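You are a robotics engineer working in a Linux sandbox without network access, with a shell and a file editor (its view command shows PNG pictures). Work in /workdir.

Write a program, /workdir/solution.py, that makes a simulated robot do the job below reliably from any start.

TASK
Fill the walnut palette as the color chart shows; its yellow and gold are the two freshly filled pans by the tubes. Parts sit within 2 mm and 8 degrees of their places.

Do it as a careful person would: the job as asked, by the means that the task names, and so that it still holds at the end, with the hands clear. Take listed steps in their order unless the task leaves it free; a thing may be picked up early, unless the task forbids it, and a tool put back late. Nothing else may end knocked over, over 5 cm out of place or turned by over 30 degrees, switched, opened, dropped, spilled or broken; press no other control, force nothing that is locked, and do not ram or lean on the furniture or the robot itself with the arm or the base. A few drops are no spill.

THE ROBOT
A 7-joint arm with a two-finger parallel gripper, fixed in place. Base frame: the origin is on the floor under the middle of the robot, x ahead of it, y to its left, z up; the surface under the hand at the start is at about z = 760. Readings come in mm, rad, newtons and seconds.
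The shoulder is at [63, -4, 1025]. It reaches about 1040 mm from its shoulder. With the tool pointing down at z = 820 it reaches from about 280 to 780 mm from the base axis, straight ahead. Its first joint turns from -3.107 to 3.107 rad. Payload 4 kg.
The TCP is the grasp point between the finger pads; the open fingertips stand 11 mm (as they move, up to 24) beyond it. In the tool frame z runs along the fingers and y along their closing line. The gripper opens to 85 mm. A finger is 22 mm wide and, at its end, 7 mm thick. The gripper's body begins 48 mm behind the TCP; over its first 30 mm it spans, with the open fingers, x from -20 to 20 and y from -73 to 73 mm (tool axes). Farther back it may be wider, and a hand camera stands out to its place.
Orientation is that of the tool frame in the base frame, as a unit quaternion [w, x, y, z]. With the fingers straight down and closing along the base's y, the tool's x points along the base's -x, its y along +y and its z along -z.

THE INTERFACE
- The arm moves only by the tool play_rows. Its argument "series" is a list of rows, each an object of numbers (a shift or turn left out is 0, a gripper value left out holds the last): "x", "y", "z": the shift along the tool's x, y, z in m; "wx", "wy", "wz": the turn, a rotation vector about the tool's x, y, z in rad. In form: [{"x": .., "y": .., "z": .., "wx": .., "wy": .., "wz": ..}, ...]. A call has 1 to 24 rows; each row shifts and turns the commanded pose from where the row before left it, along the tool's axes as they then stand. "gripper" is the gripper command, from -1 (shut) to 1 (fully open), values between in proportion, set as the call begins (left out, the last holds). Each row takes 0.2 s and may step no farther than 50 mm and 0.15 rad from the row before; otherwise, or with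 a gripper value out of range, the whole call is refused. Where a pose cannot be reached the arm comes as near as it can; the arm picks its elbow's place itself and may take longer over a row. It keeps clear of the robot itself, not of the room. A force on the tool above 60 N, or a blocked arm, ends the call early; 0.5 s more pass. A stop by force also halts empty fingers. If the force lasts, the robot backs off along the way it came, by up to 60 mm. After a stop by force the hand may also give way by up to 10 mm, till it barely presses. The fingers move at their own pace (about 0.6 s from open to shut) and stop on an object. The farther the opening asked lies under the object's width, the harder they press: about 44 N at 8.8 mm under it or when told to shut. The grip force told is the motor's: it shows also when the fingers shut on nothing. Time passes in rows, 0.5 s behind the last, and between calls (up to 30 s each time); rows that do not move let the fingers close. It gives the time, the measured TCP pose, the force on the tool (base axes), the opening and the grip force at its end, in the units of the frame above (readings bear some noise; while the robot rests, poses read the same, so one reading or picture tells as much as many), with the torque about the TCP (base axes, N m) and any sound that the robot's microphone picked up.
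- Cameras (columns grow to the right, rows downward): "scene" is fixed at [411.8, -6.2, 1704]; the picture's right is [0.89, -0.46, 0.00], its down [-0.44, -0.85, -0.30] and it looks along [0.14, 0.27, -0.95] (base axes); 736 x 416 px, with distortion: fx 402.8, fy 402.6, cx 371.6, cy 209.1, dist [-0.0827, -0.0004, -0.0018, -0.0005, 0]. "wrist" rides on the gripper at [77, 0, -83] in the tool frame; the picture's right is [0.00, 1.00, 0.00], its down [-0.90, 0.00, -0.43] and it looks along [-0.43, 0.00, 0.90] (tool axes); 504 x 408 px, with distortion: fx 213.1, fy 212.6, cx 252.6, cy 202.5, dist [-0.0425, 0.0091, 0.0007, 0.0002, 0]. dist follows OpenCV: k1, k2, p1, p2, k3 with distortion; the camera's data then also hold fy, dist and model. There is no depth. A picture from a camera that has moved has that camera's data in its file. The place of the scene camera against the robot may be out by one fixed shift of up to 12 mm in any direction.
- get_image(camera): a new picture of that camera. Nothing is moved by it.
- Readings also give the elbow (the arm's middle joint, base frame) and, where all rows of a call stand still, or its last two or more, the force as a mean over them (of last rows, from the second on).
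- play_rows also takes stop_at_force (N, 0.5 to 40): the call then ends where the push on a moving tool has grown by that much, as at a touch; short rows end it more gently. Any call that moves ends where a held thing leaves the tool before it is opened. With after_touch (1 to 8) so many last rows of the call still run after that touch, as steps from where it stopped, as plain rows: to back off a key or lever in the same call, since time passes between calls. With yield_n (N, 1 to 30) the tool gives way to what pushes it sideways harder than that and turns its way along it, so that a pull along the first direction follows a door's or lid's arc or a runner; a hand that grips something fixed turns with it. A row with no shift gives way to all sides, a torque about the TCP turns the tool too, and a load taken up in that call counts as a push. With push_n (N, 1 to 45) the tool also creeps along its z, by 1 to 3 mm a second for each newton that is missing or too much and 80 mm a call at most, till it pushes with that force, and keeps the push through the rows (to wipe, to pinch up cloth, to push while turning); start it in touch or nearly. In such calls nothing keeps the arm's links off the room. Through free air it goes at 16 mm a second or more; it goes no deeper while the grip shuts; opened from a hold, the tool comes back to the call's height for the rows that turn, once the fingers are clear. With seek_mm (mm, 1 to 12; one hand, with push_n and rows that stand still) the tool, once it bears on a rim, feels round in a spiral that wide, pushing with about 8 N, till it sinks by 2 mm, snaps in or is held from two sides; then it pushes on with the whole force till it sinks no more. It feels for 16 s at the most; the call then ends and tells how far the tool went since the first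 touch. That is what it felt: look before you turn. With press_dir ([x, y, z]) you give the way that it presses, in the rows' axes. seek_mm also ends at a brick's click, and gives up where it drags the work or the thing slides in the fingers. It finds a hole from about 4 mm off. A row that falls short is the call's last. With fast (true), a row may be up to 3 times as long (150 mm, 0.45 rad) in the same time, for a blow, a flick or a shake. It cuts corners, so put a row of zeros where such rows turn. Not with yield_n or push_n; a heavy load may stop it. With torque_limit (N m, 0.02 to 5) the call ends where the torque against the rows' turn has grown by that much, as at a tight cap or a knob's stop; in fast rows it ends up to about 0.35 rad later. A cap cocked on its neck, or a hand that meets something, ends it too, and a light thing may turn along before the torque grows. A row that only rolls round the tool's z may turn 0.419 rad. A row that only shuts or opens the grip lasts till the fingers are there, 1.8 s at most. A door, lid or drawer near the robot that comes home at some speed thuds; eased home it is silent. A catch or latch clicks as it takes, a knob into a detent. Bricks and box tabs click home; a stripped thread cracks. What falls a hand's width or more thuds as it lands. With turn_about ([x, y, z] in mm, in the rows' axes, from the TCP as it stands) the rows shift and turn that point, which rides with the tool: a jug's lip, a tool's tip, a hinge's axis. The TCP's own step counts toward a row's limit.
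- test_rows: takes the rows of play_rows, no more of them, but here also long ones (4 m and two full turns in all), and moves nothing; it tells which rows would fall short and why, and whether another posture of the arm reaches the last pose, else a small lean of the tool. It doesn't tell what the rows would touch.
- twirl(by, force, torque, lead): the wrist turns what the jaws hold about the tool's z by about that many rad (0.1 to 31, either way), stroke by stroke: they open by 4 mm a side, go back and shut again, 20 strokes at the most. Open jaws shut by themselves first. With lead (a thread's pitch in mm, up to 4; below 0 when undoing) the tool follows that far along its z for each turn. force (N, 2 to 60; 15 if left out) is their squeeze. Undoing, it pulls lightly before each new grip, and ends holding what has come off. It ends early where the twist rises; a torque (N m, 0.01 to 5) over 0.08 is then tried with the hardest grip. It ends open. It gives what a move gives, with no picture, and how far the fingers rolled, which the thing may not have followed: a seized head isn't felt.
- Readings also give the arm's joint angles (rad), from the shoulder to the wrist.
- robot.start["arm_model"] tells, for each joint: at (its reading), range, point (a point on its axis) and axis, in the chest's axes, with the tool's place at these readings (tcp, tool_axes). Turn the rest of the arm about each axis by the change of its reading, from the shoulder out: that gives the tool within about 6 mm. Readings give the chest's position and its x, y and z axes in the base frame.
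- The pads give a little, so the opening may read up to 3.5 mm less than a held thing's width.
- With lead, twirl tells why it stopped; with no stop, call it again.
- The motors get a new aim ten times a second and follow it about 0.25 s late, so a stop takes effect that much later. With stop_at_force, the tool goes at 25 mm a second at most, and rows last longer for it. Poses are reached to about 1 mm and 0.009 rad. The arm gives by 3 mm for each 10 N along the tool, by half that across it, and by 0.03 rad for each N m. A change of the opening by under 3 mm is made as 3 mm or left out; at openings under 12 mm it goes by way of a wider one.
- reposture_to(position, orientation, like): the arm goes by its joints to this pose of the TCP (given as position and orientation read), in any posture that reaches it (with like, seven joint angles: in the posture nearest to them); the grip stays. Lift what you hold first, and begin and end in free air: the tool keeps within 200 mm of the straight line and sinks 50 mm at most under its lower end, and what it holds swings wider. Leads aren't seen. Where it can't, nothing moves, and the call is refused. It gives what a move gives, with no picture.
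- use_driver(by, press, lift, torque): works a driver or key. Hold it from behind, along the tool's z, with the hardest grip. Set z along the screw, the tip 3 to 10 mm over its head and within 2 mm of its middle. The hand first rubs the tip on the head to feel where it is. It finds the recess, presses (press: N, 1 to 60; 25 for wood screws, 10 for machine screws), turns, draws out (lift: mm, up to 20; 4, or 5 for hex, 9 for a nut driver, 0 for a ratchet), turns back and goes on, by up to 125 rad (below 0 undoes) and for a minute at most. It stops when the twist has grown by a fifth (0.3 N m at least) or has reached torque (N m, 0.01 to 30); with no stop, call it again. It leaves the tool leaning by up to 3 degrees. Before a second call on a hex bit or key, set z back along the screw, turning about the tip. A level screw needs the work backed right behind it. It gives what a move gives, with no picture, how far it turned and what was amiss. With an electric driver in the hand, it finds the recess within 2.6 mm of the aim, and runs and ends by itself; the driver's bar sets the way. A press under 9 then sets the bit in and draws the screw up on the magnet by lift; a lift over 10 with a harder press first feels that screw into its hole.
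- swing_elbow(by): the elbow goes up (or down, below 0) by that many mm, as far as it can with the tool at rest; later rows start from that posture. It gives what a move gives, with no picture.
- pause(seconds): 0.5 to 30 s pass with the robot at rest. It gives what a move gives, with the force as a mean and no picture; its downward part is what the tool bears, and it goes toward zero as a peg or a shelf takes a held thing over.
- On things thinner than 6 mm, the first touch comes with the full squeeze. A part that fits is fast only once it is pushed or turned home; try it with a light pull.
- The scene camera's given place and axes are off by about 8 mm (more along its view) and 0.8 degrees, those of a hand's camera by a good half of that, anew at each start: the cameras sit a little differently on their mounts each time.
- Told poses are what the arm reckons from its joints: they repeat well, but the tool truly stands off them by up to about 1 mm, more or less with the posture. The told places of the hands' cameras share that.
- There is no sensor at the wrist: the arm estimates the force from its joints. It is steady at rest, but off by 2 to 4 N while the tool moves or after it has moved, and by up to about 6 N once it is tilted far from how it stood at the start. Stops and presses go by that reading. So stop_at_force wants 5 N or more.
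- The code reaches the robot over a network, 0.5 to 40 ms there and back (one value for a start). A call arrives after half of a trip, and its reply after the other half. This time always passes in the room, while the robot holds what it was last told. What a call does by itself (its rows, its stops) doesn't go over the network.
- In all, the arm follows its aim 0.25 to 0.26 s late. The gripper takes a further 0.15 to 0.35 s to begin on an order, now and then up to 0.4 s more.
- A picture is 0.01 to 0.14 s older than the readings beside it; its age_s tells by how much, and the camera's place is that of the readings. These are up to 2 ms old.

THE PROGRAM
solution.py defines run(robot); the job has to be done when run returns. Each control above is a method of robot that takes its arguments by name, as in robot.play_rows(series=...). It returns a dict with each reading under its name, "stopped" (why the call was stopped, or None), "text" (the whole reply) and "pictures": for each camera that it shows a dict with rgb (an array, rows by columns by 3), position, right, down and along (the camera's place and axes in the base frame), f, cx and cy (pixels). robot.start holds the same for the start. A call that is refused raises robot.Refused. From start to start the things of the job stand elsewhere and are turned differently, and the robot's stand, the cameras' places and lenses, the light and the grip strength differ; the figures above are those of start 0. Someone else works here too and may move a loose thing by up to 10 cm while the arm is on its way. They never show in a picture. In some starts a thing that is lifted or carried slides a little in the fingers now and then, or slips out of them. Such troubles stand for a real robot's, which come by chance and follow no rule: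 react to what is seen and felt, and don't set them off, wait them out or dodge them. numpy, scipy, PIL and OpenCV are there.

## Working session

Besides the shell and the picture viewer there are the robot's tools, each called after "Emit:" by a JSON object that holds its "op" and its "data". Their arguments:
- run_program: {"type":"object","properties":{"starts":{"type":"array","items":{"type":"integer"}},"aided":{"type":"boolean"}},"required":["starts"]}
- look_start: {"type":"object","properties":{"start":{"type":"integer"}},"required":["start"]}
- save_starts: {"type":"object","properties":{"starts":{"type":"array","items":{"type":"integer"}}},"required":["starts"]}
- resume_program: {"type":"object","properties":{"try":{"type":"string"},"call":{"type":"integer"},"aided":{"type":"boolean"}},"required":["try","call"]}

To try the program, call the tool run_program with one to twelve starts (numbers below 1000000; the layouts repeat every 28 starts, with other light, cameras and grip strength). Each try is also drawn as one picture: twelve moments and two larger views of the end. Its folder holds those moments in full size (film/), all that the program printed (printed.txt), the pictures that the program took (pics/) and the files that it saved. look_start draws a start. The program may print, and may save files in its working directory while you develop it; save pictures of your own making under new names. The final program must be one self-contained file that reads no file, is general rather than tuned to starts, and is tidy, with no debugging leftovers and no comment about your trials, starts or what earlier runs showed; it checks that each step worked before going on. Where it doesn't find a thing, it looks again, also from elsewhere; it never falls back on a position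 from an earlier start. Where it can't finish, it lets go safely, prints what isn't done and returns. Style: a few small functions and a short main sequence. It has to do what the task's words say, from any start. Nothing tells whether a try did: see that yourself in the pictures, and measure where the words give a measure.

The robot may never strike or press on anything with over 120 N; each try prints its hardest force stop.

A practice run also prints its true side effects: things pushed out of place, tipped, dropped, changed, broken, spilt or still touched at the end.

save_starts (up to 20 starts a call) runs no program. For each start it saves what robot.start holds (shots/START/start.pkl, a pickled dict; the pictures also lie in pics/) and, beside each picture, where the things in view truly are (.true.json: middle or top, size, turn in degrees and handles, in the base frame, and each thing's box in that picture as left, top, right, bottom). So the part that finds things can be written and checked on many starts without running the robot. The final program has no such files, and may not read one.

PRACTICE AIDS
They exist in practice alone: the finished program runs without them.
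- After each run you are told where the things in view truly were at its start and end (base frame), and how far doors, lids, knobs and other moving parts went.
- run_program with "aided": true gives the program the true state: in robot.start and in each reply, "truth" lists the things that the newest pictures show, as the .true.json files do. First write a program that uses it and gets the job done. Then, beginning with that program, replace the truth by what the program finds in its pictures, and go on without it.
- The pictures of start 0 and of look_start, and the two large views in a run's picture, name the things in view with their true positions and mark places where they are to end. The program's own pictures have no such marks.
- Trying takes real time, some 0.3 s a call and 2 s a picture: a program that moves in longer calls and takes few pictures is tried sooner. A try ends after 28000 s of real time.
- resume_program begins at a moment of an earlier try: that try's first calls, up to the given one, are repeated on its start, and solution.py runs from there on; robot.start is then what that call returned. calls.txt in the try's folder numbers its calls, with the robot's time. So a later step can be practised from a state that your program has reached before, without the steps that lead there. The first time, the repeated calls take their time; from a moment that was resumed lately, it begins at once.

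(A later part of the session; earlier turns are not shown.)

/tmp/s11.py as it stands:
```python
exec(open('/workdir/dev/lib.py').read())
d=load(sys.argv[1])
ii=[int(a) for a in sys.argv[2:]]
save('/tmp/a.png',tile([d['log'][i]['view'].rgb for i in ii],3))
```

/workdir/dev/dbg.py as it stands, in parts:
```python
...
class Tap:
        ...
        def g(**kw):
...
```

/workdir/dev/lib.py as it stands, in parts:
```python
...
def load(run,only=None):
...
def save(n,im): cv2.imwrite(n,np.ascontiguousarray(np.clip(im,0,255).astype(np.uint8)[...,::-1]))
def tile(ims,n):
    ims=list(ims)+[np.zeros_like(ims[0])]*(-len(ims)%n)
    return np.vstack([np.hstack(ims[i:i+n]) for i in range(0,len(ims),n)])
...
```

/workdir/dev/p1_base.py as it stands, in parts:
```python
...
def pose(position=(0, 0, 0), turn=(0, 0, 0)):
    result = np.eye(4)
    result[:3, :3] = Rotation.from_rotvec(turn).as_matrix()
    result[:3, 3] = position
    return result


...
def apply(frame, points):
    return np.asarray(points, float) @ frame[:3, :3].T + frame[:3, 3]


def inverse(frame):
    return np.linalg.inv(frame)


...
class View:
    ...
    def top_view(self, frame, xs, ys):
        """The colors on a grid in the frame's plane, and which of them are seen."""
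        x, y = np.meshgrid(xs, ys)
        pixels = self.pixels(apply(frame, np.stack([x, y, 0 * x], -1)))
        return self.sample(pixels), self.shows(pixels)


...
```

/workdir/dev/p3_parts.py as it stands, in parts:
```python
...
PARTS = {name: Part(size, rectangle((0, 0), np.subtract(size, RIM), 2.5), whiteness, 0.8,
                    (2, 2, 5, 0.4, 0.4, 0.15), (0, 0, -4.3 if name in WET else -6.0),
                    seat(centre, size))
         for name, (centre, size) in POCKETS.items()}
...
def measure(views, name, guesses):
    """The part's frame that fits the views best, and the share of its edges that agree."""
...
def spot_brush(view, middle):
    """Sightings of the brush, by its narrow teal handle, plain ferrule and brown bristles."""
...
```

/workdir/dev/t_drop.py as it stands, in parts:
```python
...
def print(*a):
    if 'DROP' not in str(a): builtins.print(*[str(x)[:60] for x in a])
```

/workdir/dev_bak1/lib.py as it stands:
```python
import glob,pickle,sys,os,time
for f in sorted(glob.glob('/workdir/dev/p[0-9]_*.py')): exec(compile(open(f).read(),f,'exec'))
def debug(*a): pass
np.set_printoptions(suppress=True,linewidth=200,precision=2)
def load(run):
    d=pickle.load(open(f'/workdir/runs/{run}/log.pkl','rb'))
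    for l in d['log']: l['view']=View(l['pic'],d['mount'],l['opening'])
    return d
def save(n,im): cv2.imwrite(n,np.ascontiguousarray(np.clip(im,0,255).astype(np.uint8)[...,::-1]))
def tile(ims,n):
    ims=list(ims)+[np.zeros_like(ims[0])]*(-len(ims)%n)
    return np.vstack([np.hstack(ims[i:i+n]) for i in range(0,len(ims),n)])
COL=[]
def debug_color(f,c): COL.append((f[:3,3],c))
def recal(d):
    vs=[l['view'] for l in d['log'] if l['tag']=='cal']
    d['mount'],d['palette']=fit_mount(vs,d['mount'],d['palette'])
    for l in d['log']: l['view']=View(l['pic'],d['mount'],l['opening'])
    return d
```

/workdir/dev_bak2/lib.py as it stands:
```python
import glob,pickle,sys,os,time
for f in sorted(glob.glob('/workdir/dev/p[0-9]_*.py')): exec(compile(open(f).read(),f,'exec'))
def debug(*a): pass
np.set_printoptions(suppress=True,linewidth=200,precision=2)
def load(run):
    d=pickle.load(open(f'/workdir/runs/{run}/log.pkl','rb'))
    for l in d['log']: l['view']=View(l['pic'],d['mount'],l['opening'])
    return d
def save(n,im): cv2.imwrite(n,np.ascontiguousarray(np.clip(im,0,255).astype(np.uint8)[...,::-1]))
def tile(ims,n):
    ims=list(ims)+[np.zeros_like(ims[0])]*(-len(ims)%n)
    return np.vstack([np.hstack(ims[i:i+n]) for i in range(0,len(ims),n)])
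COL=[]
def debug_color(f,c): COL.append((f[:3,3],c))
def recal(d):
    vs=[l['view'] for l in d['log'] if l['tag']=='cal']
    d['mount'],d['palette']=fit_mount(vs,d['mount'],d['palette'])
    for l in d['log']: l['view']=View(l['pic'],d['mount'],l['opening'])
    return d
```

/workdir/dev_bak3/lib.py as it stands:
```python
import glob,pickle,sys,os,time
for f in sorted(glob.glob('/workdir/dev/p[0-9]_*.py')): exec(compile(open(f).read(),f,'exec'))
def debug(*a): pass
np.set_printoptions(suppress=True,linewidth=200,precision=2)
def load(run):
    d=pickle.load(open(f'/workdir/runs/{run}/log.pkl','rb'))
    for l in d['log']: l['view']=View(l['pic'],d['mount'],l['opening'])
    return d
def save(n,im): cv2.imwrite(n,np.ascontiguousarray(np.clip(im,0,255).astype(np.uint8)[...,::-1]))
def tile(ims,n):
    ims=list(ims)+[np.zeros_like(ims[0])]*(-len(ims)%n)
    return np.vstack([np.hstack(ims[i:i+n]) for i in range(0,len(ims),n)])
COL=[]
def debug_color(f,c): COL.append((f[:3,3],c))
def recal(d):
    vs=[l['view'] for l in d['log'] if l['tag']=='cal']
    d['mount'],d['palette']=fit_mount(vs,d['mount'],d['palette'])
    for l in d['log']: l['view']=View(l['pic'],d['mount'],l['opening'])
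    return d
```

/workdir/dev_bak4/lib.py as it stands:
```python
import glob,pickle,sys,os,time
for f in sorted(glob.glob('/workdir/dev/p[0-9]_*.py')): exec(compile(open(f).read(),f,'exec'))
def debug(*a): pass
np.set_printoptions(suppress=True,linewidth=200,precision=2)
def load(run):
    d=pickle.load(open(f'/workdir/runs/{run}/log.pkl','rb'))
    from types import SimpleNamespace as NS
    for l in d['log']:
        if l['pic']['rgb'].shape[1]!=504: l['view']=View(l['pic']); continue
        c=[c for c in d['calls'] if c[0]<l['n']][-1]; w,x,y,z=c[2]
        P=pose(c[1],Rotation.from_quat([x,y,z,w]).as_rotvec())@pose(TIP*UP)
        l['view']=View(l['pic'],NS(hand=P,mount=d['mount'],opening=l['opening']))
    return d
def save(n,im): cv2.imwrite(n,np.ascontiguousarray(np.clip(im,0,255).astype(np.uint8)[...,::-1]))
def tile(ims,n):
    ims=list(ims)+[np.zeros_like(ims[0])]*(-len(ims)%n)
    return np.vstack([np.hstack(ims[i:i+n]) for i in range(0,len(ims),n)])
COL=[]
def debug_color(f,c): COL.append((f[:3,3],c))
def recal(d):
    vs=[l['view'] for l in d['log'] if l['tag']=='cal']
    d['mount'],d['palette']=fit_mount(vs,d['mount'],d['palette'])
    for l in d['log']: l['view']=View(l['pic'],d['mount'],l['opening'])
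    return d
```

Emit:
{"op": "run_program", "data": {"starts": [2002,2003,2004,2005,2007,2008], "aided": true}}

```text
start 2002: the program ran to its end; ended at 1157 s after 896 calls; force stops 0; side effects: none; picture: runs/040_start2002/film.png
truly, at the start (base frame, mm): arylide yellow deep half pan middle [415.0, 596.0, 765.0], turned 27.0 degrees; quinacridone gold half pan middle [522.0, 536.0, 765.0], turned 57.0 degrees; scarlet half pan middle [585.0, 288.0, 771.0], turned 46.0 degrees; rose half pan middle [282.0, 501.0, 771.0], turned 42.0 degrees; violet half pan middle [669.0, 260.0, 768.0], turned 141.0 degrees; cobalt half pan middle [494.0, 197.0, 771.0], turned 43.0 degrees; olive half pan middle [296.0, 578.0, 771.0], turned 54.0 degrees; slate half pan middle [254.0, 422.0, 771.0], turned -42.0 degrees; lemon whole pan middle [628.0, 190.0, 771.0], turned -16.0 degrees; orange whole pan middle [372.0, 564.0, 769.0], turned -93.0 degrees; crimson whole pan middle [540.0, 243.0, 771.0], turned 48.0 degrees; prussian whole pan middle [198.0, 536.0, 769.0], turned -151.0 degrees; turquoise whole pan middle [486.0, 141.0, 771.0], turned -84.0 degrees; emerald whole pan middle [206.0, 461.0, 771.0], turned -4.0 degrees; chestnut whole pan middle [382.0, 516.0, 771.0], turned -130.0 degrees; black whole pan middle [572.0, 211.0, 771.0], turned 54.0 degrees
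truly, at the end (base frame, mm): arylide yellow deep half pan middle [404.0, 477.0, 782.0], turned -135.0 degrees; quinacridone gold half pan middle [420.0, 462.0, 782.0], turned -137.0 degrees; scarlet half pan middle [435.0, 446.0, 782.0], turned 45.0 degrees; rose half pan middle [451.0, 430.0, 782.0], turned -135.0 degrees; violet half pan middle [467.0, 415.0, 782.0], turned 45.0 degrees; cobalt half pan middle [483.0, 400.0, 782.0], turned -135.0 degrees; olive half pan middle [499.0, 384.0, 782.0], turned 45.0 degrees; slate half pan middle [514.0, 368.0, 782.0], turned 45.0 degrees; lemon whole pan middle [376.0, 449.0, 782.0], turned -135.0 degrees; orange whole pan middle [392.0, 433.0, 782.0], turned 44.0 degrees; crimson whole pan middle [407.0, 418.0, 782.0], turned 44.0 degrees; prussian whole pan middle [423.0, 402.0, 782.0], turned 45.0 degrees; turquoise whole pan middle [438.0, 387.0, 782.0], turned -135.0 degrees; emerald whole pan middle [455.0, 371.0, 782.0], turned 44.0 degrees; chestnut whole pan middle [470.0, 356.0, 782.0], turned -134.0 degrees; black whole pan middle [485.0, 340.0, 782.0], turned 46.0 degrees
brush: its outline is not clear
The palette is filled.

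start 2003: the program ran to its end; ended at 1728 s after 1354 calls; force stops 0; side effects: none; picture: runs/040_start2003/film.png
truly, at the start (base frame, mm): arylide yellow deep half pan middle [564.0, -38.0, 765.0], turned -144.0 degrees; quinacridone gold half pan middle [598.0, -90.0, 765.0], turned 12.0 degrees; scarlet half pan middle [468.0, -310.0, 771.0], turned 1.0 degrees; rose half pan middle [404.0, 55.0, 771.0], turned -3.0 degrees; violet half pan middle [455.0, -434.0, 769.0], turned -85.0 degrees; cobalt half pan middle [349.0, -275.0, 771.0], turned -170.0 degrees; olive half pan middle [497.0, 118.0, 771.0], turned -107.0 degrees; slate half pan middle [338.0, 10.0, 771.0], turned 2.0 degrees; lemon whole pan middle [368.0, -437.0, 769.0], turned 22.0 degrees; orange whole pan middle [468.0, 55.0, 771.0], turned -3.0 degrees; crimson whole pan middle [384.0, -316.0, 771.0], turned -23.0 degrees; prussian whole pan middle [406.0, 125.0, 771.0], turned 66.0 degrees; turquoise whole pan middle [302.0, -398.0, 771.0], turned -56.0 degrees; emerald whole pan middle [308.0, 74.0, 771.0], turned -4.0 degrees; chestnut whole pan middle [506.0, 11.0, 770.0], turned 161.0 degrees; black whole pan middle [404.0, -355.0, 771.0], turned 9.0 degrees
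truly, at the end (base frame, mm): arylide yellow deep half pan middle [474.0, -49.0, 782.0], turned 179.0 degrees; quinacridone gold half pan middle [473.0, -70.0, 782.0], turned 0.0 degrees; scarlet half pan middle [474.0, -93.0, 782.0], turned -180.0 degrees; rose half pan middle [474.0, -115.0, 782.0], turned -180.0 degrees; violet half pan middle [474.0, -137.0, 782.0], turned 1.0 degrees; cobalt half pan middle [475.0, -159.0, 782.0], turned 1.0 degrees; olive half pan middle [474.0, -182.0, 782.0], turned 1.0 degrees; slate half pan middle [474.0, -203.0, 782.0], turned -180.0 degrees; lemon whole pan middle [434.0, -49.0, 782.0], turned -1.0 degrees; orange whole pan middle [434.0, -71.0, 782.0], turned -178.0 degrees; crimson whole pan middle [434.0, -93.0, 782.0], turned 2.0 degrees; prussian whole pan middle [434.0, -115.0, 782.0], turned 2.0 degrees; turquoise whole pan middle [434.0, -137.0, 782.0], turned 2.0 degrees; emerald whole pan middle [434.0, -159.0, 782.0], turned 2.0 degrees; chestnut whole pan middle [434.0, -181.0, 782.0], turned -179.0 degrees; black whole pan middle [434.0, -203.0, 782.0], turned 179.0 degrees
dish: it is not to be seen
lemon: the fingers met something on their way down
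dish: its outline is not clear
dish: its outline is not clear
dish: its outline is not clear
dish: its outline is not clear
dish: its outline is not clear
dish: its outline is not clear
dish: its outline is not clear
dish: its outline is not clear
dish: its outline is not clear
Not done: dish

start 2004: the program ran to its end; ended at 2052 s after 1619 calls; force stops 0; side effects: none; picture: runs/040_start2004/film.png
truly, at the start (base frame, mm): arylide yellow deep half pan middle [541.0, -162.0, 765.0], turned 176.0 degrees; quinacridone gold half pan middle [560.0, -11.0, 765.0], turned 14.0 degrees; scarlet half pan middle [446.0, -310.0, 771.0], turned 66.0 degrees; rose half pan middle [404.0, 55.0, 771.0], turned -3.0 degrees; violet half pan middle [509.0, -415.0, 771.0], turned -142.0 degrees; cobalt half pan middle [287.0, -335.0, 770.0], turned 107.0 degrees; olive half pan middle [468.0, 100.0, 771.0], turned 9.0 degrees; slate half pan middle [323.0, 1.0, 771.0], turned 177.0 degrees; lemon whole pan middle [427.0, -417.0, 771.0], turned -1.0 degrees; orange whole pan middle [468.0, 55.0, 771.0], turned -3.0 degrees; crimson whole pan middle [404.0, -310.0, 771.0], turned 3.0 degrees; prussian whole pan middle [387.0, 119.0, 771.0], turned 117.0 degrees; turquoise whole pan middle [323.0, -384.0, 771.0], turned -50.0 degrees; emerald whole pan middle [316.0, 64.0, 771.0], turned 155.0 degrees; chestnut whole pan middle [491.0, 15.0, 771.0], turned 163.0 degrees; black whole pan middle [404.0, -355.0, 771.0], turned 9.0 degrees
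truly, at the end (base frame, mm): arylide yellow deep half pan middle [474.0, -49.0, 782.0], turned -1.0 degrees; quinacridone gold half pan middle [474.0, -71.0, 782.0], turned -1.0 degrees; scarlet half pan middle [474.0, -93.0, 782.0], turned 0.0 degrees; rose half pan middle [474.0, -115.0, 782.0], turned 180.0 degrees; violet half pan middle [474.0, -137.0, 782.0], turned -1.0 degrees; cobalt half pan middle [474.0, -159.0, 782.0], turned 0.0 degrees; olive half pan middle [474.0, -181.0, 782.0], turned 179.0 degrees; slate half pan middle [474.0, -204.0, 782.0], turned -180.0 degrees; lemon whole pan middle [434.0, -49.0, 782.0], turned 0.0 degrees; orange whole pan middle [433.0, -71.0, 782.0], turned 180.0 degrees; crimson whole pan middle [434.0, -93.0, 782.0], turned 0.0 degrees; prussian whole pan middle [433.0, -115.0, 782.0], turned 180.0 degrees; turquoise whole pan middle [433.0, -137.0, 782.0], turned 0.0 degrees; emerald whole pan middle [434.0, -160.0, 782.0], turned 180.0 degrees; chestnut whole pan middle [433.0, -181.0, 782.0], turned -1.0 degrees; black whole pan middle [434.0, -203.0, 782.0], turned -1.0 degrees
brush: its outline is not clear
brush: its outline is not clear
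brush: its outline is not clear
mint: its outline is not clear
brush: its outline is not clear
brush: its outline is not clear
brush: its outline is not clear
brush: its outline is not clear
brush: the fingers met something on their way down
brush: its outline is not clear
brush: its outline is not clear
brush: the fingers met something on their way down
brush: its outline is not clear
brush: its outline is not clear
brush: its outline is not clear
brush: its outline is not clear
Not done: brush

start 2005: the program ran to its end; ended at 2328 s after 1790 calls; force stops 0; side effects: none; picture: runs/040_start2005/film.png
truly, at the start (base frame, mm): arylide yellow deep half pan middle [517.0, 408.0, 765.0], turned 132.0 degrees; quinacridone gold half pan middle [533.0, 367.0, 765.0], turned 95.0 degrees; scarlet half pan middle [640.0, 145.0, 771.0], turned -164.0 degrees; rose half pan middle [353.0, 360.0, 771.0], turned 42.0 degrees; violet half pan middle [720.0, 84.0, 771.0], turned 43.0 degrees; cobalt half pan middle [581.0, 77.0, 771.0], turned 135.0 degrees; olive half pan middle [366.0, 437.0, 771.0], turned 54.0 degrees; slate half pan middle [366.0, 297.0, 771.0], turned 105.0 degrees; lemon whole pan middle [718.0, 26.0, 769.0], turned -85.0 degrees; orange whole pan middle [398.0, 405.0, 771.0], turned 42.0 degrees; crimson whole pan middle [611.0, 102.0, 771.0], turned 48.0 degrees; prussian whole pan middle [321.0, 392.0, 771.0], turned 38.0 degrees; turquoise whole pan middle [552.0, 2.0, 771.0], turned 93.0 degrees; emerald whole pan middle [277.0, 273.0, 770.0], turned 43.0 degrees; chestnut whole pan middle [430.0, 374.0, 771.0], turned 36.0 degrees; black whole pan middle [643.0, 70.0, 771.0], turned 54.0 degrees
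truly, at the end (base frame, mm): arylide yellow deep half pan middle [475.0, 336.0, 782.0], turned -134.0 degrees; quinacridone gold half pan middle [491.0, 321.0, 782.0], turned 46.0 degrees; scarlet half pan middle [507.0, 305.0, 782.0], turned -135.0 degrees; rose half pan middle [522.0, 290.0, 782.0], turned -135.0 degrees; violet half pan middle [538.0, 274.0, 782.0], turned 45.0 degrees; cobalt half pan middle [553.0, 258.0, 782.0], turned -136.0 degrees; olive half pan middle [569.0, 242.0, 782.0], turned -135.0 degrees; slate half pan middle [585.0, 227.0, 782.0], turned -135.0 degrees; lemon whole pan middle [448.0, 308.0, 782.0], turned -134.0 degrees; orange whole pan middle [463.0, 293.0, 782.0], turned 45.0 degrees; crimson whole pan middle [479.0, 277.0, 782.0], turned 46.0 degrees; prussian whole pan middle [494.0, 261.0, 782.0], turned 46.0 degrees; turquoise whole pan middle [510.0, 245.0, 782.0], turned 45.0 degrees; emerald whole pan middle [525.0, 230.0, 782.0], turned 45.0 degrees; chestnut whole pan middle [541.0, 215.0, 782.0], turned 46.0 degrees; black whole pan middle [556.0, 199.0, 782.0], turned -135.0 degrees
mint: its outline is not clear
olive: a move fell short (stopped in row 20: the held thing 
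mint: the fingers met something on their way down
mint: the fingers met something on their way down
brush: its outline is not clear
brush: its outline is not clear
brush: its outline is not clear
brush: its outline is not clear
brush: its outline is not clear
brush: the fingers met something on their way down
brush: its outline is not clear
brush: its outline is not clear
brush: its outline is not clear
brush: its outline is not clear
brush: its outline is not clear
brush: its outline is not clear
brush: its outline is not clear
brush: its outline is not clear
brush: its outline is not clear
Not done: brush

start 2007: the program ran to its end; ended at 1294 s after 966 calls; force stops 0; side effects: none; picture: runs/040_start2007/film.png
truly, at the start (base frame, mm): arylide yellow deep half pan middle [551.0, -50.0, 765.0], turned 9.0 degrees; quinacridone gold half pan middle [552.0, 43.0, 765.0], turned -6.0 degrees; scarlet half pan middle [510.0, -247.0, 765.0], turned 90.0 degrees; rose half pan middle [404.0, 105.0, 771.0], turned -3.0 degrees; violet half pan middle [472.0, -390.0, 768.0], turned 104.0 degrees; cobalt half pan middle [331.0, -234.0, 771.0], turned -41.0 degrees; olive half pan middle [499.0, 170.0, 771.0], turned -122.0 degrees; slate half pan middle [310.0, 65.0, 771.0], turned -63.0 degrees; lemon whole pan middle [404.0, -350.0, 771.0], turned 3.0 degrees; orange whole pan middle [468.0, 105.0, 771.0], turned -3.0 degrees; crimson whole pan middle [404.0, -260.0, 771.0], turned 3.0 degrees; prussian whole pan middle [354.0, 145.0, 771.0], turned 26.0 degrees; turquoise whole pan middle [280.0, -331.0, 769.0], turned -138.0 degrees; emerald whole pan middle [338.0, 105.0, 771.0], turned 6.0 degrees; chestnut whole pan middle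 [450.0, 66.0, 771.0], turned 83.0 degrees; black whole pan middle [404.0, -305.0, 771.0], turned 9.0 degrees
truly, at the end (base frame, mm): arylide yellow deep half pan middle [473.0, 1.0, 782.0], turned 180.0 degrees; quinacridone gold half pan middle [474.0, -21.0, 782.0], turned 179.0 degrees; scarlet half pan middle [474.0, -43.0, 782.0], turned 0.0 degrees; rose half pan middle [474.0, -65.0, 782.0], turned 180.0 degrees; violet half pan middle [473.0, -87.0, 782.0], turned 180.0 degrees; cobalt half pan middle [474.0, -110.0, 782.0], turned 0.0 degrees; olive half pan middle [474.0, -132.0, 782.0], turned 0.0 degrees; slate half pan middle [474.0, -153.0, 782.0], turned 0.0 degrees; lemon whole pan middle [434.0, 1.0, 782.0], turned 0.0 degrees; orange whole pan middle [434.0, -21.0, 782.0], turned 180.0 degrees; crimson whole pan middle [434.0, -43.0, 782.0], turned 0.0 degrees; prussian whole pan middle [433.0, -65.0, 782.0], turned 180.0 degrees; turquoise whole pan middle [434.0, -87.0, 782.0], turned 0.0 degrees; emerald whole pan middle [434.0, -109.0, 782.0], turned 0.0 degrees; chestnut whole pan middle [433.0, -131.0, 782.0], turned 180.0 degrees; black whole pan middle [434.0, -153.0, 782.0], turned -180.0 degrees
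cobalt: a move fell short (stopped in row 24: the held thing
olive: its outline is not clear
The palette is filled.

start 2008: the program ran to its end; ended at 1145 s after 887 calls; force stops 0; side effects: none; picture: runs/040_start2008/film.png
truly, at the start (base frame, mm): arylide yellow deep half pan middle [522.0, 447.0, 765.0], turned -117.0 degrees; quinacridone gold half pan middle [588.0, 404.0, 765.0], turned 80.0 degrees; scarlet half pan middle [656.0, 218.0, 771.0], turned 46.0 degrees; rose half pan middle [349.0, 411.0, 771.0], turned 105.0 degrees; violet half pan middle [761.0, 139.0, 768.0], turned -11.0 degrees; cobalt half pan middle [564.0, 126.0, 771.0], turned 43.0 degrees; olive half pan middle [336.0, 526.0, 770.0], turned 8.0 degrees; slate half pan middle [338.0, 352.0, 771.0], turned 47.0 degrees; lemon whole pan middle [638.0, 76.0, 771.0], turned 36.0 degrees; orange whole pan middle [398.0, 476.0, 771.0], turned 42.0 degrees; crimson whole pan middle [611.0, 173.0, 771.0], turned 48.0 degrees; prussian whole pan middle [306.0, 462.0, 771.0], turned 28.0 degrees; turquoise whole pan middle [581.0, 81.0, 771.0], turned -131.0 degrees; emerald whole pan middle [253.0, 372.0, 771.0], turned -23.0 degrees; chestnut whole pan middle [430.0, 444.0, 771.0], turned 36.0 degrees; black whole pan middle [643.0, 141.0, 771.0], turned 54.0 degrees
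truly, at the end (base frame, mm): arylide yellow deep half pan middle [476.0, 407.0, 782.0], turned -135.0 degrees; quinacridone gold half pan middle [491.0, 391.0, 782.0], turned -135.0 degrees; scarlet half pan middle [507.0, 375.0, 782.0], turned 45.0 degrees; rose half pan middle [523.0, 360.0, 782.0], turned 45.0 degrees; violet half pan middle [538.0, 344.0, 782.0], turned 45.0 degrees; cobalt half pan middle [554.0, 328.0, 782.0], turned -135.0 degrees; olive half pan middle [569.0, 313.0, 782.0], turned 45.0 degrees; slate half pan middle [585.0, 298.0, 782.0], turned 45.0 degrees; lemon whole pan middle [447.0, 379.0, 782.0], turned 45.0 degrees; orange whole pan middle [463.0, 363.0, 782.0], turned -135.0 degrees; crimson whole pan middle [478.0, 347.0, 782.0], turned 45.0 degrees; prussian whole pan middle [494.0, 332.0, 782.0], turned -135.0 degrees; turquoise whole pan middle [509.0, 316.0, 782.0], turned -135.0 degrees; emerald whole pan middle [526.0, 300.0, 782.0], turned 45.0 degrees; chestnut whole pan middle [541.0, 284.0, 782.0], turned 45.0 degrees; black whole pan middle [556.0, 270.0, 782.0], turned -135.0 degrees
gold: its outline is not clear
The palette is filled.
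```

```bash
cd /workdir; grep "dish" runs/040_start2003/debug.txt | cut -c1-110 | head -24; for s in 2004 2005 2002; do echo $s; grep "brush" runs/040_start$s/debug.txt | grep -v "\] brush" | cut -c1-110 | head -22; done; python3 - <<'E'
import cv2,numpy as np,glob
ims=[cv2.imread(sorted(glob.glob(f'/workdir/runs/040_start{s}/pics/*wrist.png'))[-k]) for s in (2003,2004,2005) for k in (3,1)]
cv2.imwrite('/tmp/a.png',np.vstack([np.hstack(ims[i::2]) for i in (0,1)]))
E
```

```text
[656 p160] sight dish ('dish', (0.8), array([-1., -0.]))
[658 p161] measure dish [ 281.1 -280.   782.5] 14.1 0.92 1
[662 p163] measure dish [ 281.1 -279.8  782. ] 14.3 0.94 21
[662 p163] grip dish 0.0 [  0.   0. -11.] False 14 1
[678 p165] sight dish ('dish', (0.0), array([-0., -0.]))
[680 p166] measure dish [ 374.7 -315.6  785. ] 0.7 1.0 1
[680 p166] grip dish 5.5 [ -0.  -0. -11.] True 0 0
[688 p166] DROP dish [93. 18. 22.]
[688 p166] TROUBLE dish DROP
[704 p172] sight dish None
[829 p217] sight dish ('dish', (1.7), array([-1., -1.]))
[831 p218] measure dish [ 393.4 -314.5  774.9] 18.1 0.48 1
[835 p220] measure dish [ 394.2 -315.6  776.8] 18.8 0.51 21
[835 p220] TROUBLE dish its outline is not clear
[871 p236] sight dish ('dish', (1.7), array([-2., -0.]))
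[873 p237] measure dish [ 395.1 -314.6  773.6] 25.7 0.56 1
[877 p239] measure dish [ 394.1 -315.5  776.4] 19.6 0.52 21
[877 p239] TROUBLE dish its outline is not clear
[913 p255] sight dish ('dish', (1.0), array([ -1., -38.]))
[915 p256] sight dish None
[917 p257] sight dish ('dish', (1.5), array([-0., -1.]))
[919 p258] measure dish [ 395.4 -315.   774.2] 26.2 0.56 1
[923 p260] measure dish [ 396.5 -315.9  777.5] 24.5 0.46 21
[923 p260] TROUBLE dish its outline is not clear
2004
[906 p217] sight brush ('brush', (1.0), array([0., 0.]))
[910 p219] measure brush [ 323.1 -125.   782.5] 0.3 0.98 1
[910 p219] grip brush 0.0 [-12.    0.   -7.5] True 2 0
[919 p219] DROP brush [-27. -41.  20.]
[919 p219] TROUBLE brush DROP
[935 p225] sight brush ('brush', 0.0, array([0., 0.]))
[939 p227] measure brush [ 391.6 -119.3  764.3] 11.9 0.27 1
[939 p227] TROUBLE brush its outline is not clear
[977 p244] sight brush ('brush', (1.5), array([0., 0.]))
[981 p246] measure brush [ 366.8 -129.1  775.9] 0.3 0.74 1
[981 p246] TROUBLE brush its outline is not clear
[997 p252] sight brush ('brush', (1.9), array([0., 0.]))
[1001 p254] measure brush [ 297.5 -337.1  793.9] 12.0 0.57 1
[1001 p254] TROUBLE brush its outline is not clear
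[1181 p309] sight brush ('brush', (2.2), array([0., 0.]))
[1185 p311] measure brush [299.1  79.2 795.8] 7.5 0.48 1
[1185 p311] TROUBLE brush its outline is not clear
[1201 p317] sight brush ('brush', (1.2), array([0., 0.]))
[1205 p319] measure brush [ 366.8 -129.1  776.1] 0.9 0.74 1
[1205 p319] TROUBLE brush its outline is not clear
[1221 p325] sight brush ('brush', (2.2), array([0., 0.]))
[1225 p327] measure brush [ 504.8 -333.1  776.2] 2.5 0.47 1
2005
[1030 p270] sight brush ('brush', (1.1), array([0., 0.]))
[1034 p272] measure brush [422.8 176.  782.6] 0.2 0.98 1
[1034 p272] grip brush 0.0 [-12.    0.   -7.5] True 3 0
[1042 p272] DROP brush [-27. -41.  19.]
[1042 p272] TROUBLE brush DROP
[1058 p278] sight brush ('brush', 0.0, array([0., 0.]))
[1062 p280] measure brush [467.6 228.5 765.1] 11.5 0.27 1
[1062 p280] TROUBLE brush its outline is not clear
[1100 p297] sight brush ('brush', (1.8), array([0., 0.]))
[1104 p299] measure brush [576.7 -30.8 770.5] 4.8 0.68 1
[1104 p299] TROUBLE brush its outline is not clear
[1120 p305] sight brush ('brush', (1.9), array([0., 0.]))
[1124 p307] measure brush [696.8 154.1 780.7] 11.1 0.39 1
[1124 p307] TROUBLE brush its outline is not clear
[1374 p382] sight brush ('brush', (1.9), array([0., 0.]))
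[1378 p384] measure brush [462.1 206.5 775.4] 0.3 0.41 1
[1378 p384] TROUBLE brush its outline is not clear
[1394 p390] sight brush ('brush', (2.1), array([0., 0.]))
[1398 p392] measure brush [257.4 308.3 793.7] 10.1 0.56 1
[1398 p392] TROUBLE brush its outline is not clear
[1414 p398] sight brush ('brush', (1.9), array([0., 0.]))
[1418 p400] measure brush [576.1 -30.  769.1] 2.4 0.76 1
2002
[640 p148] sight brush ('brush', (1.0), array([0., 0.]))
[644 p150] measure brush [353.2 315.7 781.3] 1.6 0.98 1
[644 p150] grip brush 3.1 [12.   0.  -7.5] True 3 0
[652 p150] DROP brush [-29. -40.  21.]
[652 p150] TROUBLE brush DROP
[668 p156] sight brush ('brush', 0.0, array([0., 0.]))
[672 p158] measure brush [415.4 344.9 746. ] 11.6 0.39 1
[672 p158] TROUBLE brush its outline is not clear
[710 p175] sight brush ('brush', (1.4), array([0., 0.]))
[714 p177] measure brush [369.1 323.5 774.4] 1.6 0.93 1
[714 p177] grip brush 3.1 [12.   0.  -7.5] True 3 0
[722 p178] drift brush -0.0 0.0 0 true []
[725 p178] insert brush [-0.6  0.1 -0.1] 4.8 [-0. -1.  2.]
[730 p179] seated brush [ 0.8 -0.2 -0. ] 0.88 32
[772 p194] seated brush [-0.  -0.5  0. ] 1.0 20
[890 p227] seated brush [-0.  -0.5  0. ] 1.0 20
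```

View /tmp/a.png

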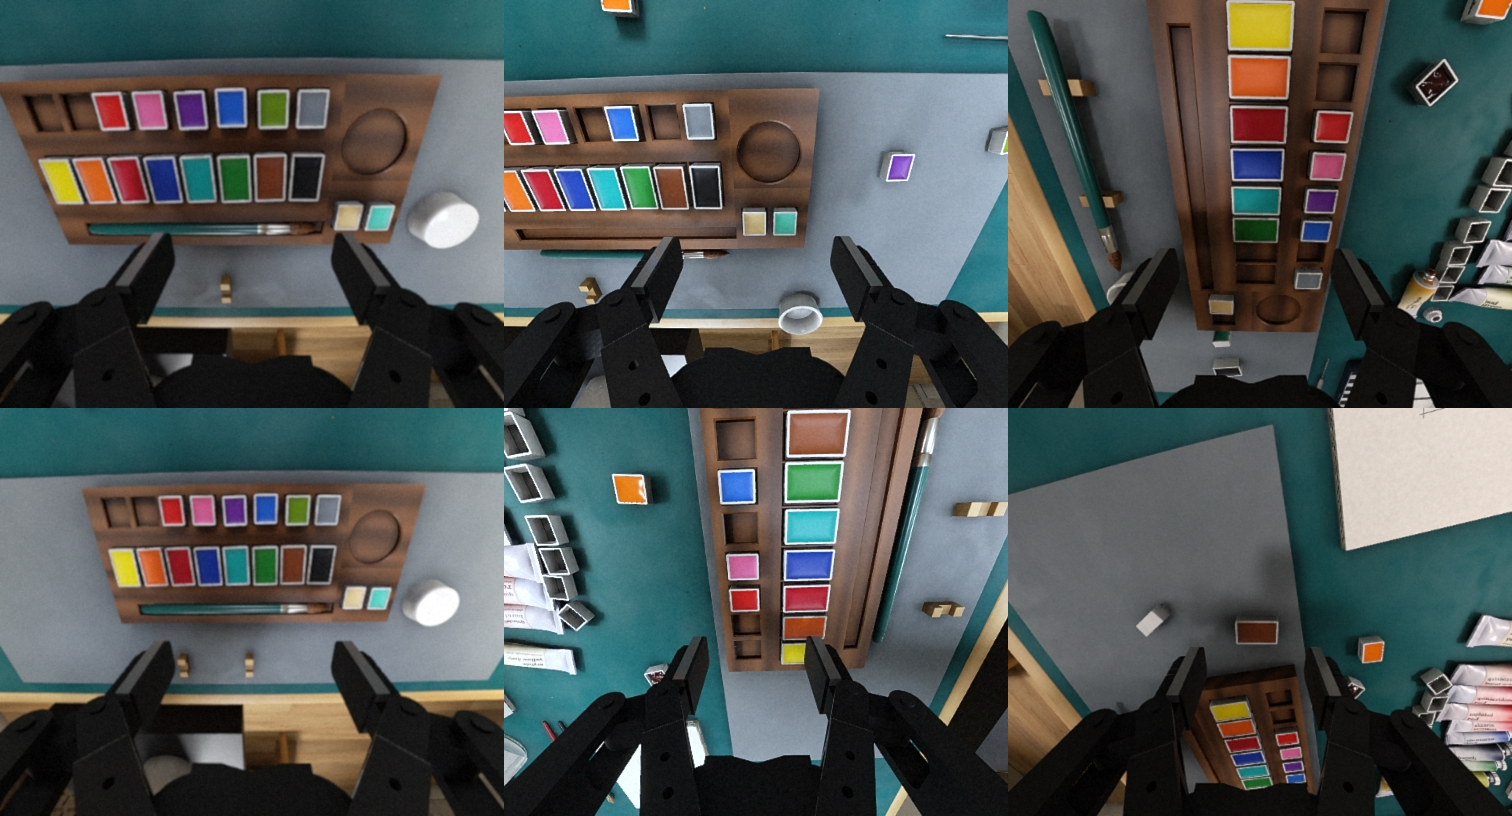

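```bash
cd /workdir; sed -i 's/^d=load(sys.argv\[1\])$//; s/^ii=\(.*\)$/ii=\1; d=load(sys.argv[1],set(ii))/' /tmp/s11.py; python3 /tmp/s11.py 040_start2005 382 383 384 398 399 400;  grep "\] brush" runs/040_start2005/debug.txt | head -24 | cut -c1-100
```

```text
[20 p6] brush 0.6156385 [363. 235. 782.] 135.97116954304772 0.4679691637380993
[22 p7] brush 1.1580081 [422. 176. 782.] -44.99351877113477 0.24976720272528005
[24 p8] brush 0.5387992 [500.  67. 782.] 121.02534725102426 0.6433696908997713
[26 p9] brush 0.7022159 [695. 151. 782.] 145.57171409233484 0.7422408049319487
[28 p10] brush 0.8939661 [422. 176. 782.] -45.41466827451418 0.4200571848330056
[30 p11] brush 0.6376829 [252. 310. 782.] -47.45645741221224 0.6665402229916474
[38 p15] brush 1.1649224 [423. 176. 782.] -44.89540566005791 0.32587408180293154
[396 p107] brush 0.33239967 [367. 231. 782.] -111.02596413088678 1.0
[398 p108] brush 0.7793139 [423. 177. 782.] -44.8429493974267 0.26221614347145966
[400 p109] brush 0.4917556 [555.   1. 782.] -68.90685679879093 0.7064484692996392
[402 p110] brush 0.68143296 [692. 151. 782.] 149.70982349683106 0.8736770865104394
[404 p111] brush 0.6014606 [389. 170. 782.] 137.17766132750592 0.7980028615146428
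[406 p112] brush 0.48173967 [355. 283. 782.] -56.168735134287886 0.7739853063781232
[414 p116] brush 1.1179756 [424. 176. 782.] -45.42057694969918 0.27161317854690614
[664 p182] brush 0.67884284 [373. 225. 782.] 135.3581672661705 0.392205768917842
[666 p183] brush 1.0778611 [423. 176. 782.] -44.991899741503126 0.16368075824933181
[668 p184] brush 0.43613642 [552.   6. 782.] -71.75582954560247 0.45514670426585696
[670 p185] brush 0.701831 [697. 150. 782.] 148.65529031031758 0.8321776285900514
[672 p186] brush 0.85683525 [422. 175. 782.] -44.97022907599807 0.3415111911331688
[674 p187] brush 0.6673728 [248. 309. 782.] -50.17710260965632 0.6432194414063367
[682 p191] brush 1.1844087 [422. 176. 782.] -45.2334088776038 0.28846380296853735
[1080 p287] brush 0.50504285 [326. 249. 782.] -21.31098441311862 0.7387352971674975
[1082 p288] brush 0.78486043 [462. 207. 782.] -45.29840327796383 0.9239856053949491
[1084 p289] brush 0.5837357 [584. -32. 782.] -45.31230665538636 0.36642295386966145
```

View /tmp/a.png

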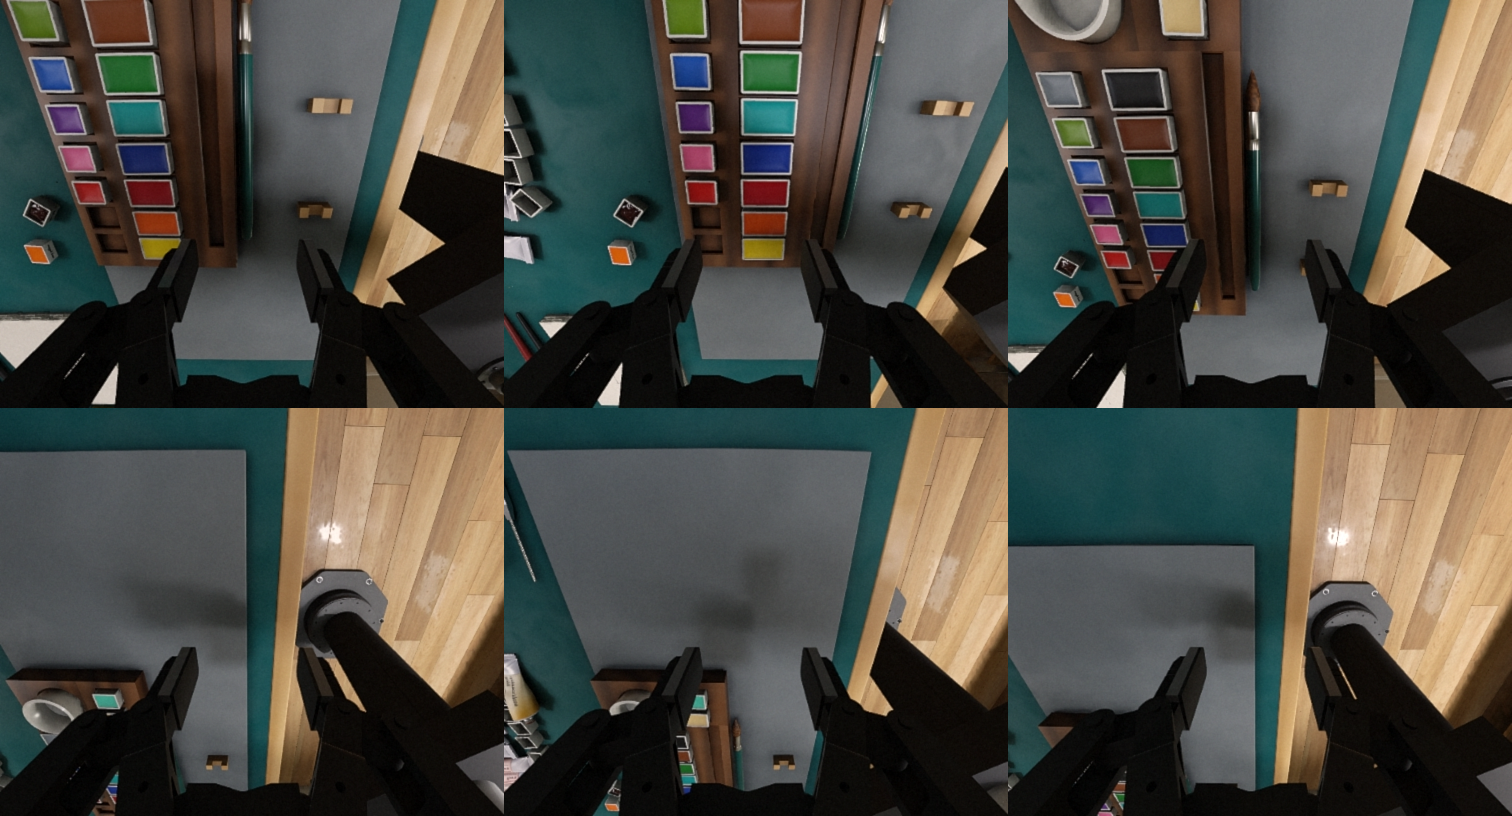

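```bash
cd /workdir; cat > /tmp/x6.py <<'E'
exec(open('/workdir/dev/lib.py').read())
def debug(*a): print(*a)
d=load('040_start2005',{288,291,296,382,383,384}); P=d['palette']; V=lambda i:d['log'][i]['view']
ims=[]
for i in (288,296,382):
    s=spot_brush(V(i),P@pose((0,-85,-5)))
    if i==288: g=s[0].frame
print(apply(inverse(P),g[:3,3]))
fr,sh=measure([V(382),V(384)],'brush',[g]); print(apply(inverse(P),fr[:3,3]))
for i,f in ((288,g),(382,fr),(384,fr)):
    v=V(i); xs=np.arange(-100,100,.25); ys=np.arange(-16,16,.25)
    rgb,_=v.top_view(f@pose((0,0,-4.5)),xs,ys); sh=PARTS['brush'].shade(rgb)
    ims+=[rgb*1.5,np.repeat((255+4*sh)[...,None],3,2)]
save('/tmp/a.png',tile(ims,2))
E
python3 /tmp/x6.py
```

```text
brush 0.8368138 [462. 206. 782.] -45.58409442864637 0.9426288532726137
brush 0.8028168 [578. -27. 782.] -45.01982177305341 0.6627413966296174
brush 0.45686865 [454. 228. 782.] -160.5064090190378 0.8947656771739797
[-19.01 -63.14  -0.5 ]
measure brush [462.4 206.8 775. ] 0.5 0.5 1
[-18.74 -62.2   -7.31]
```

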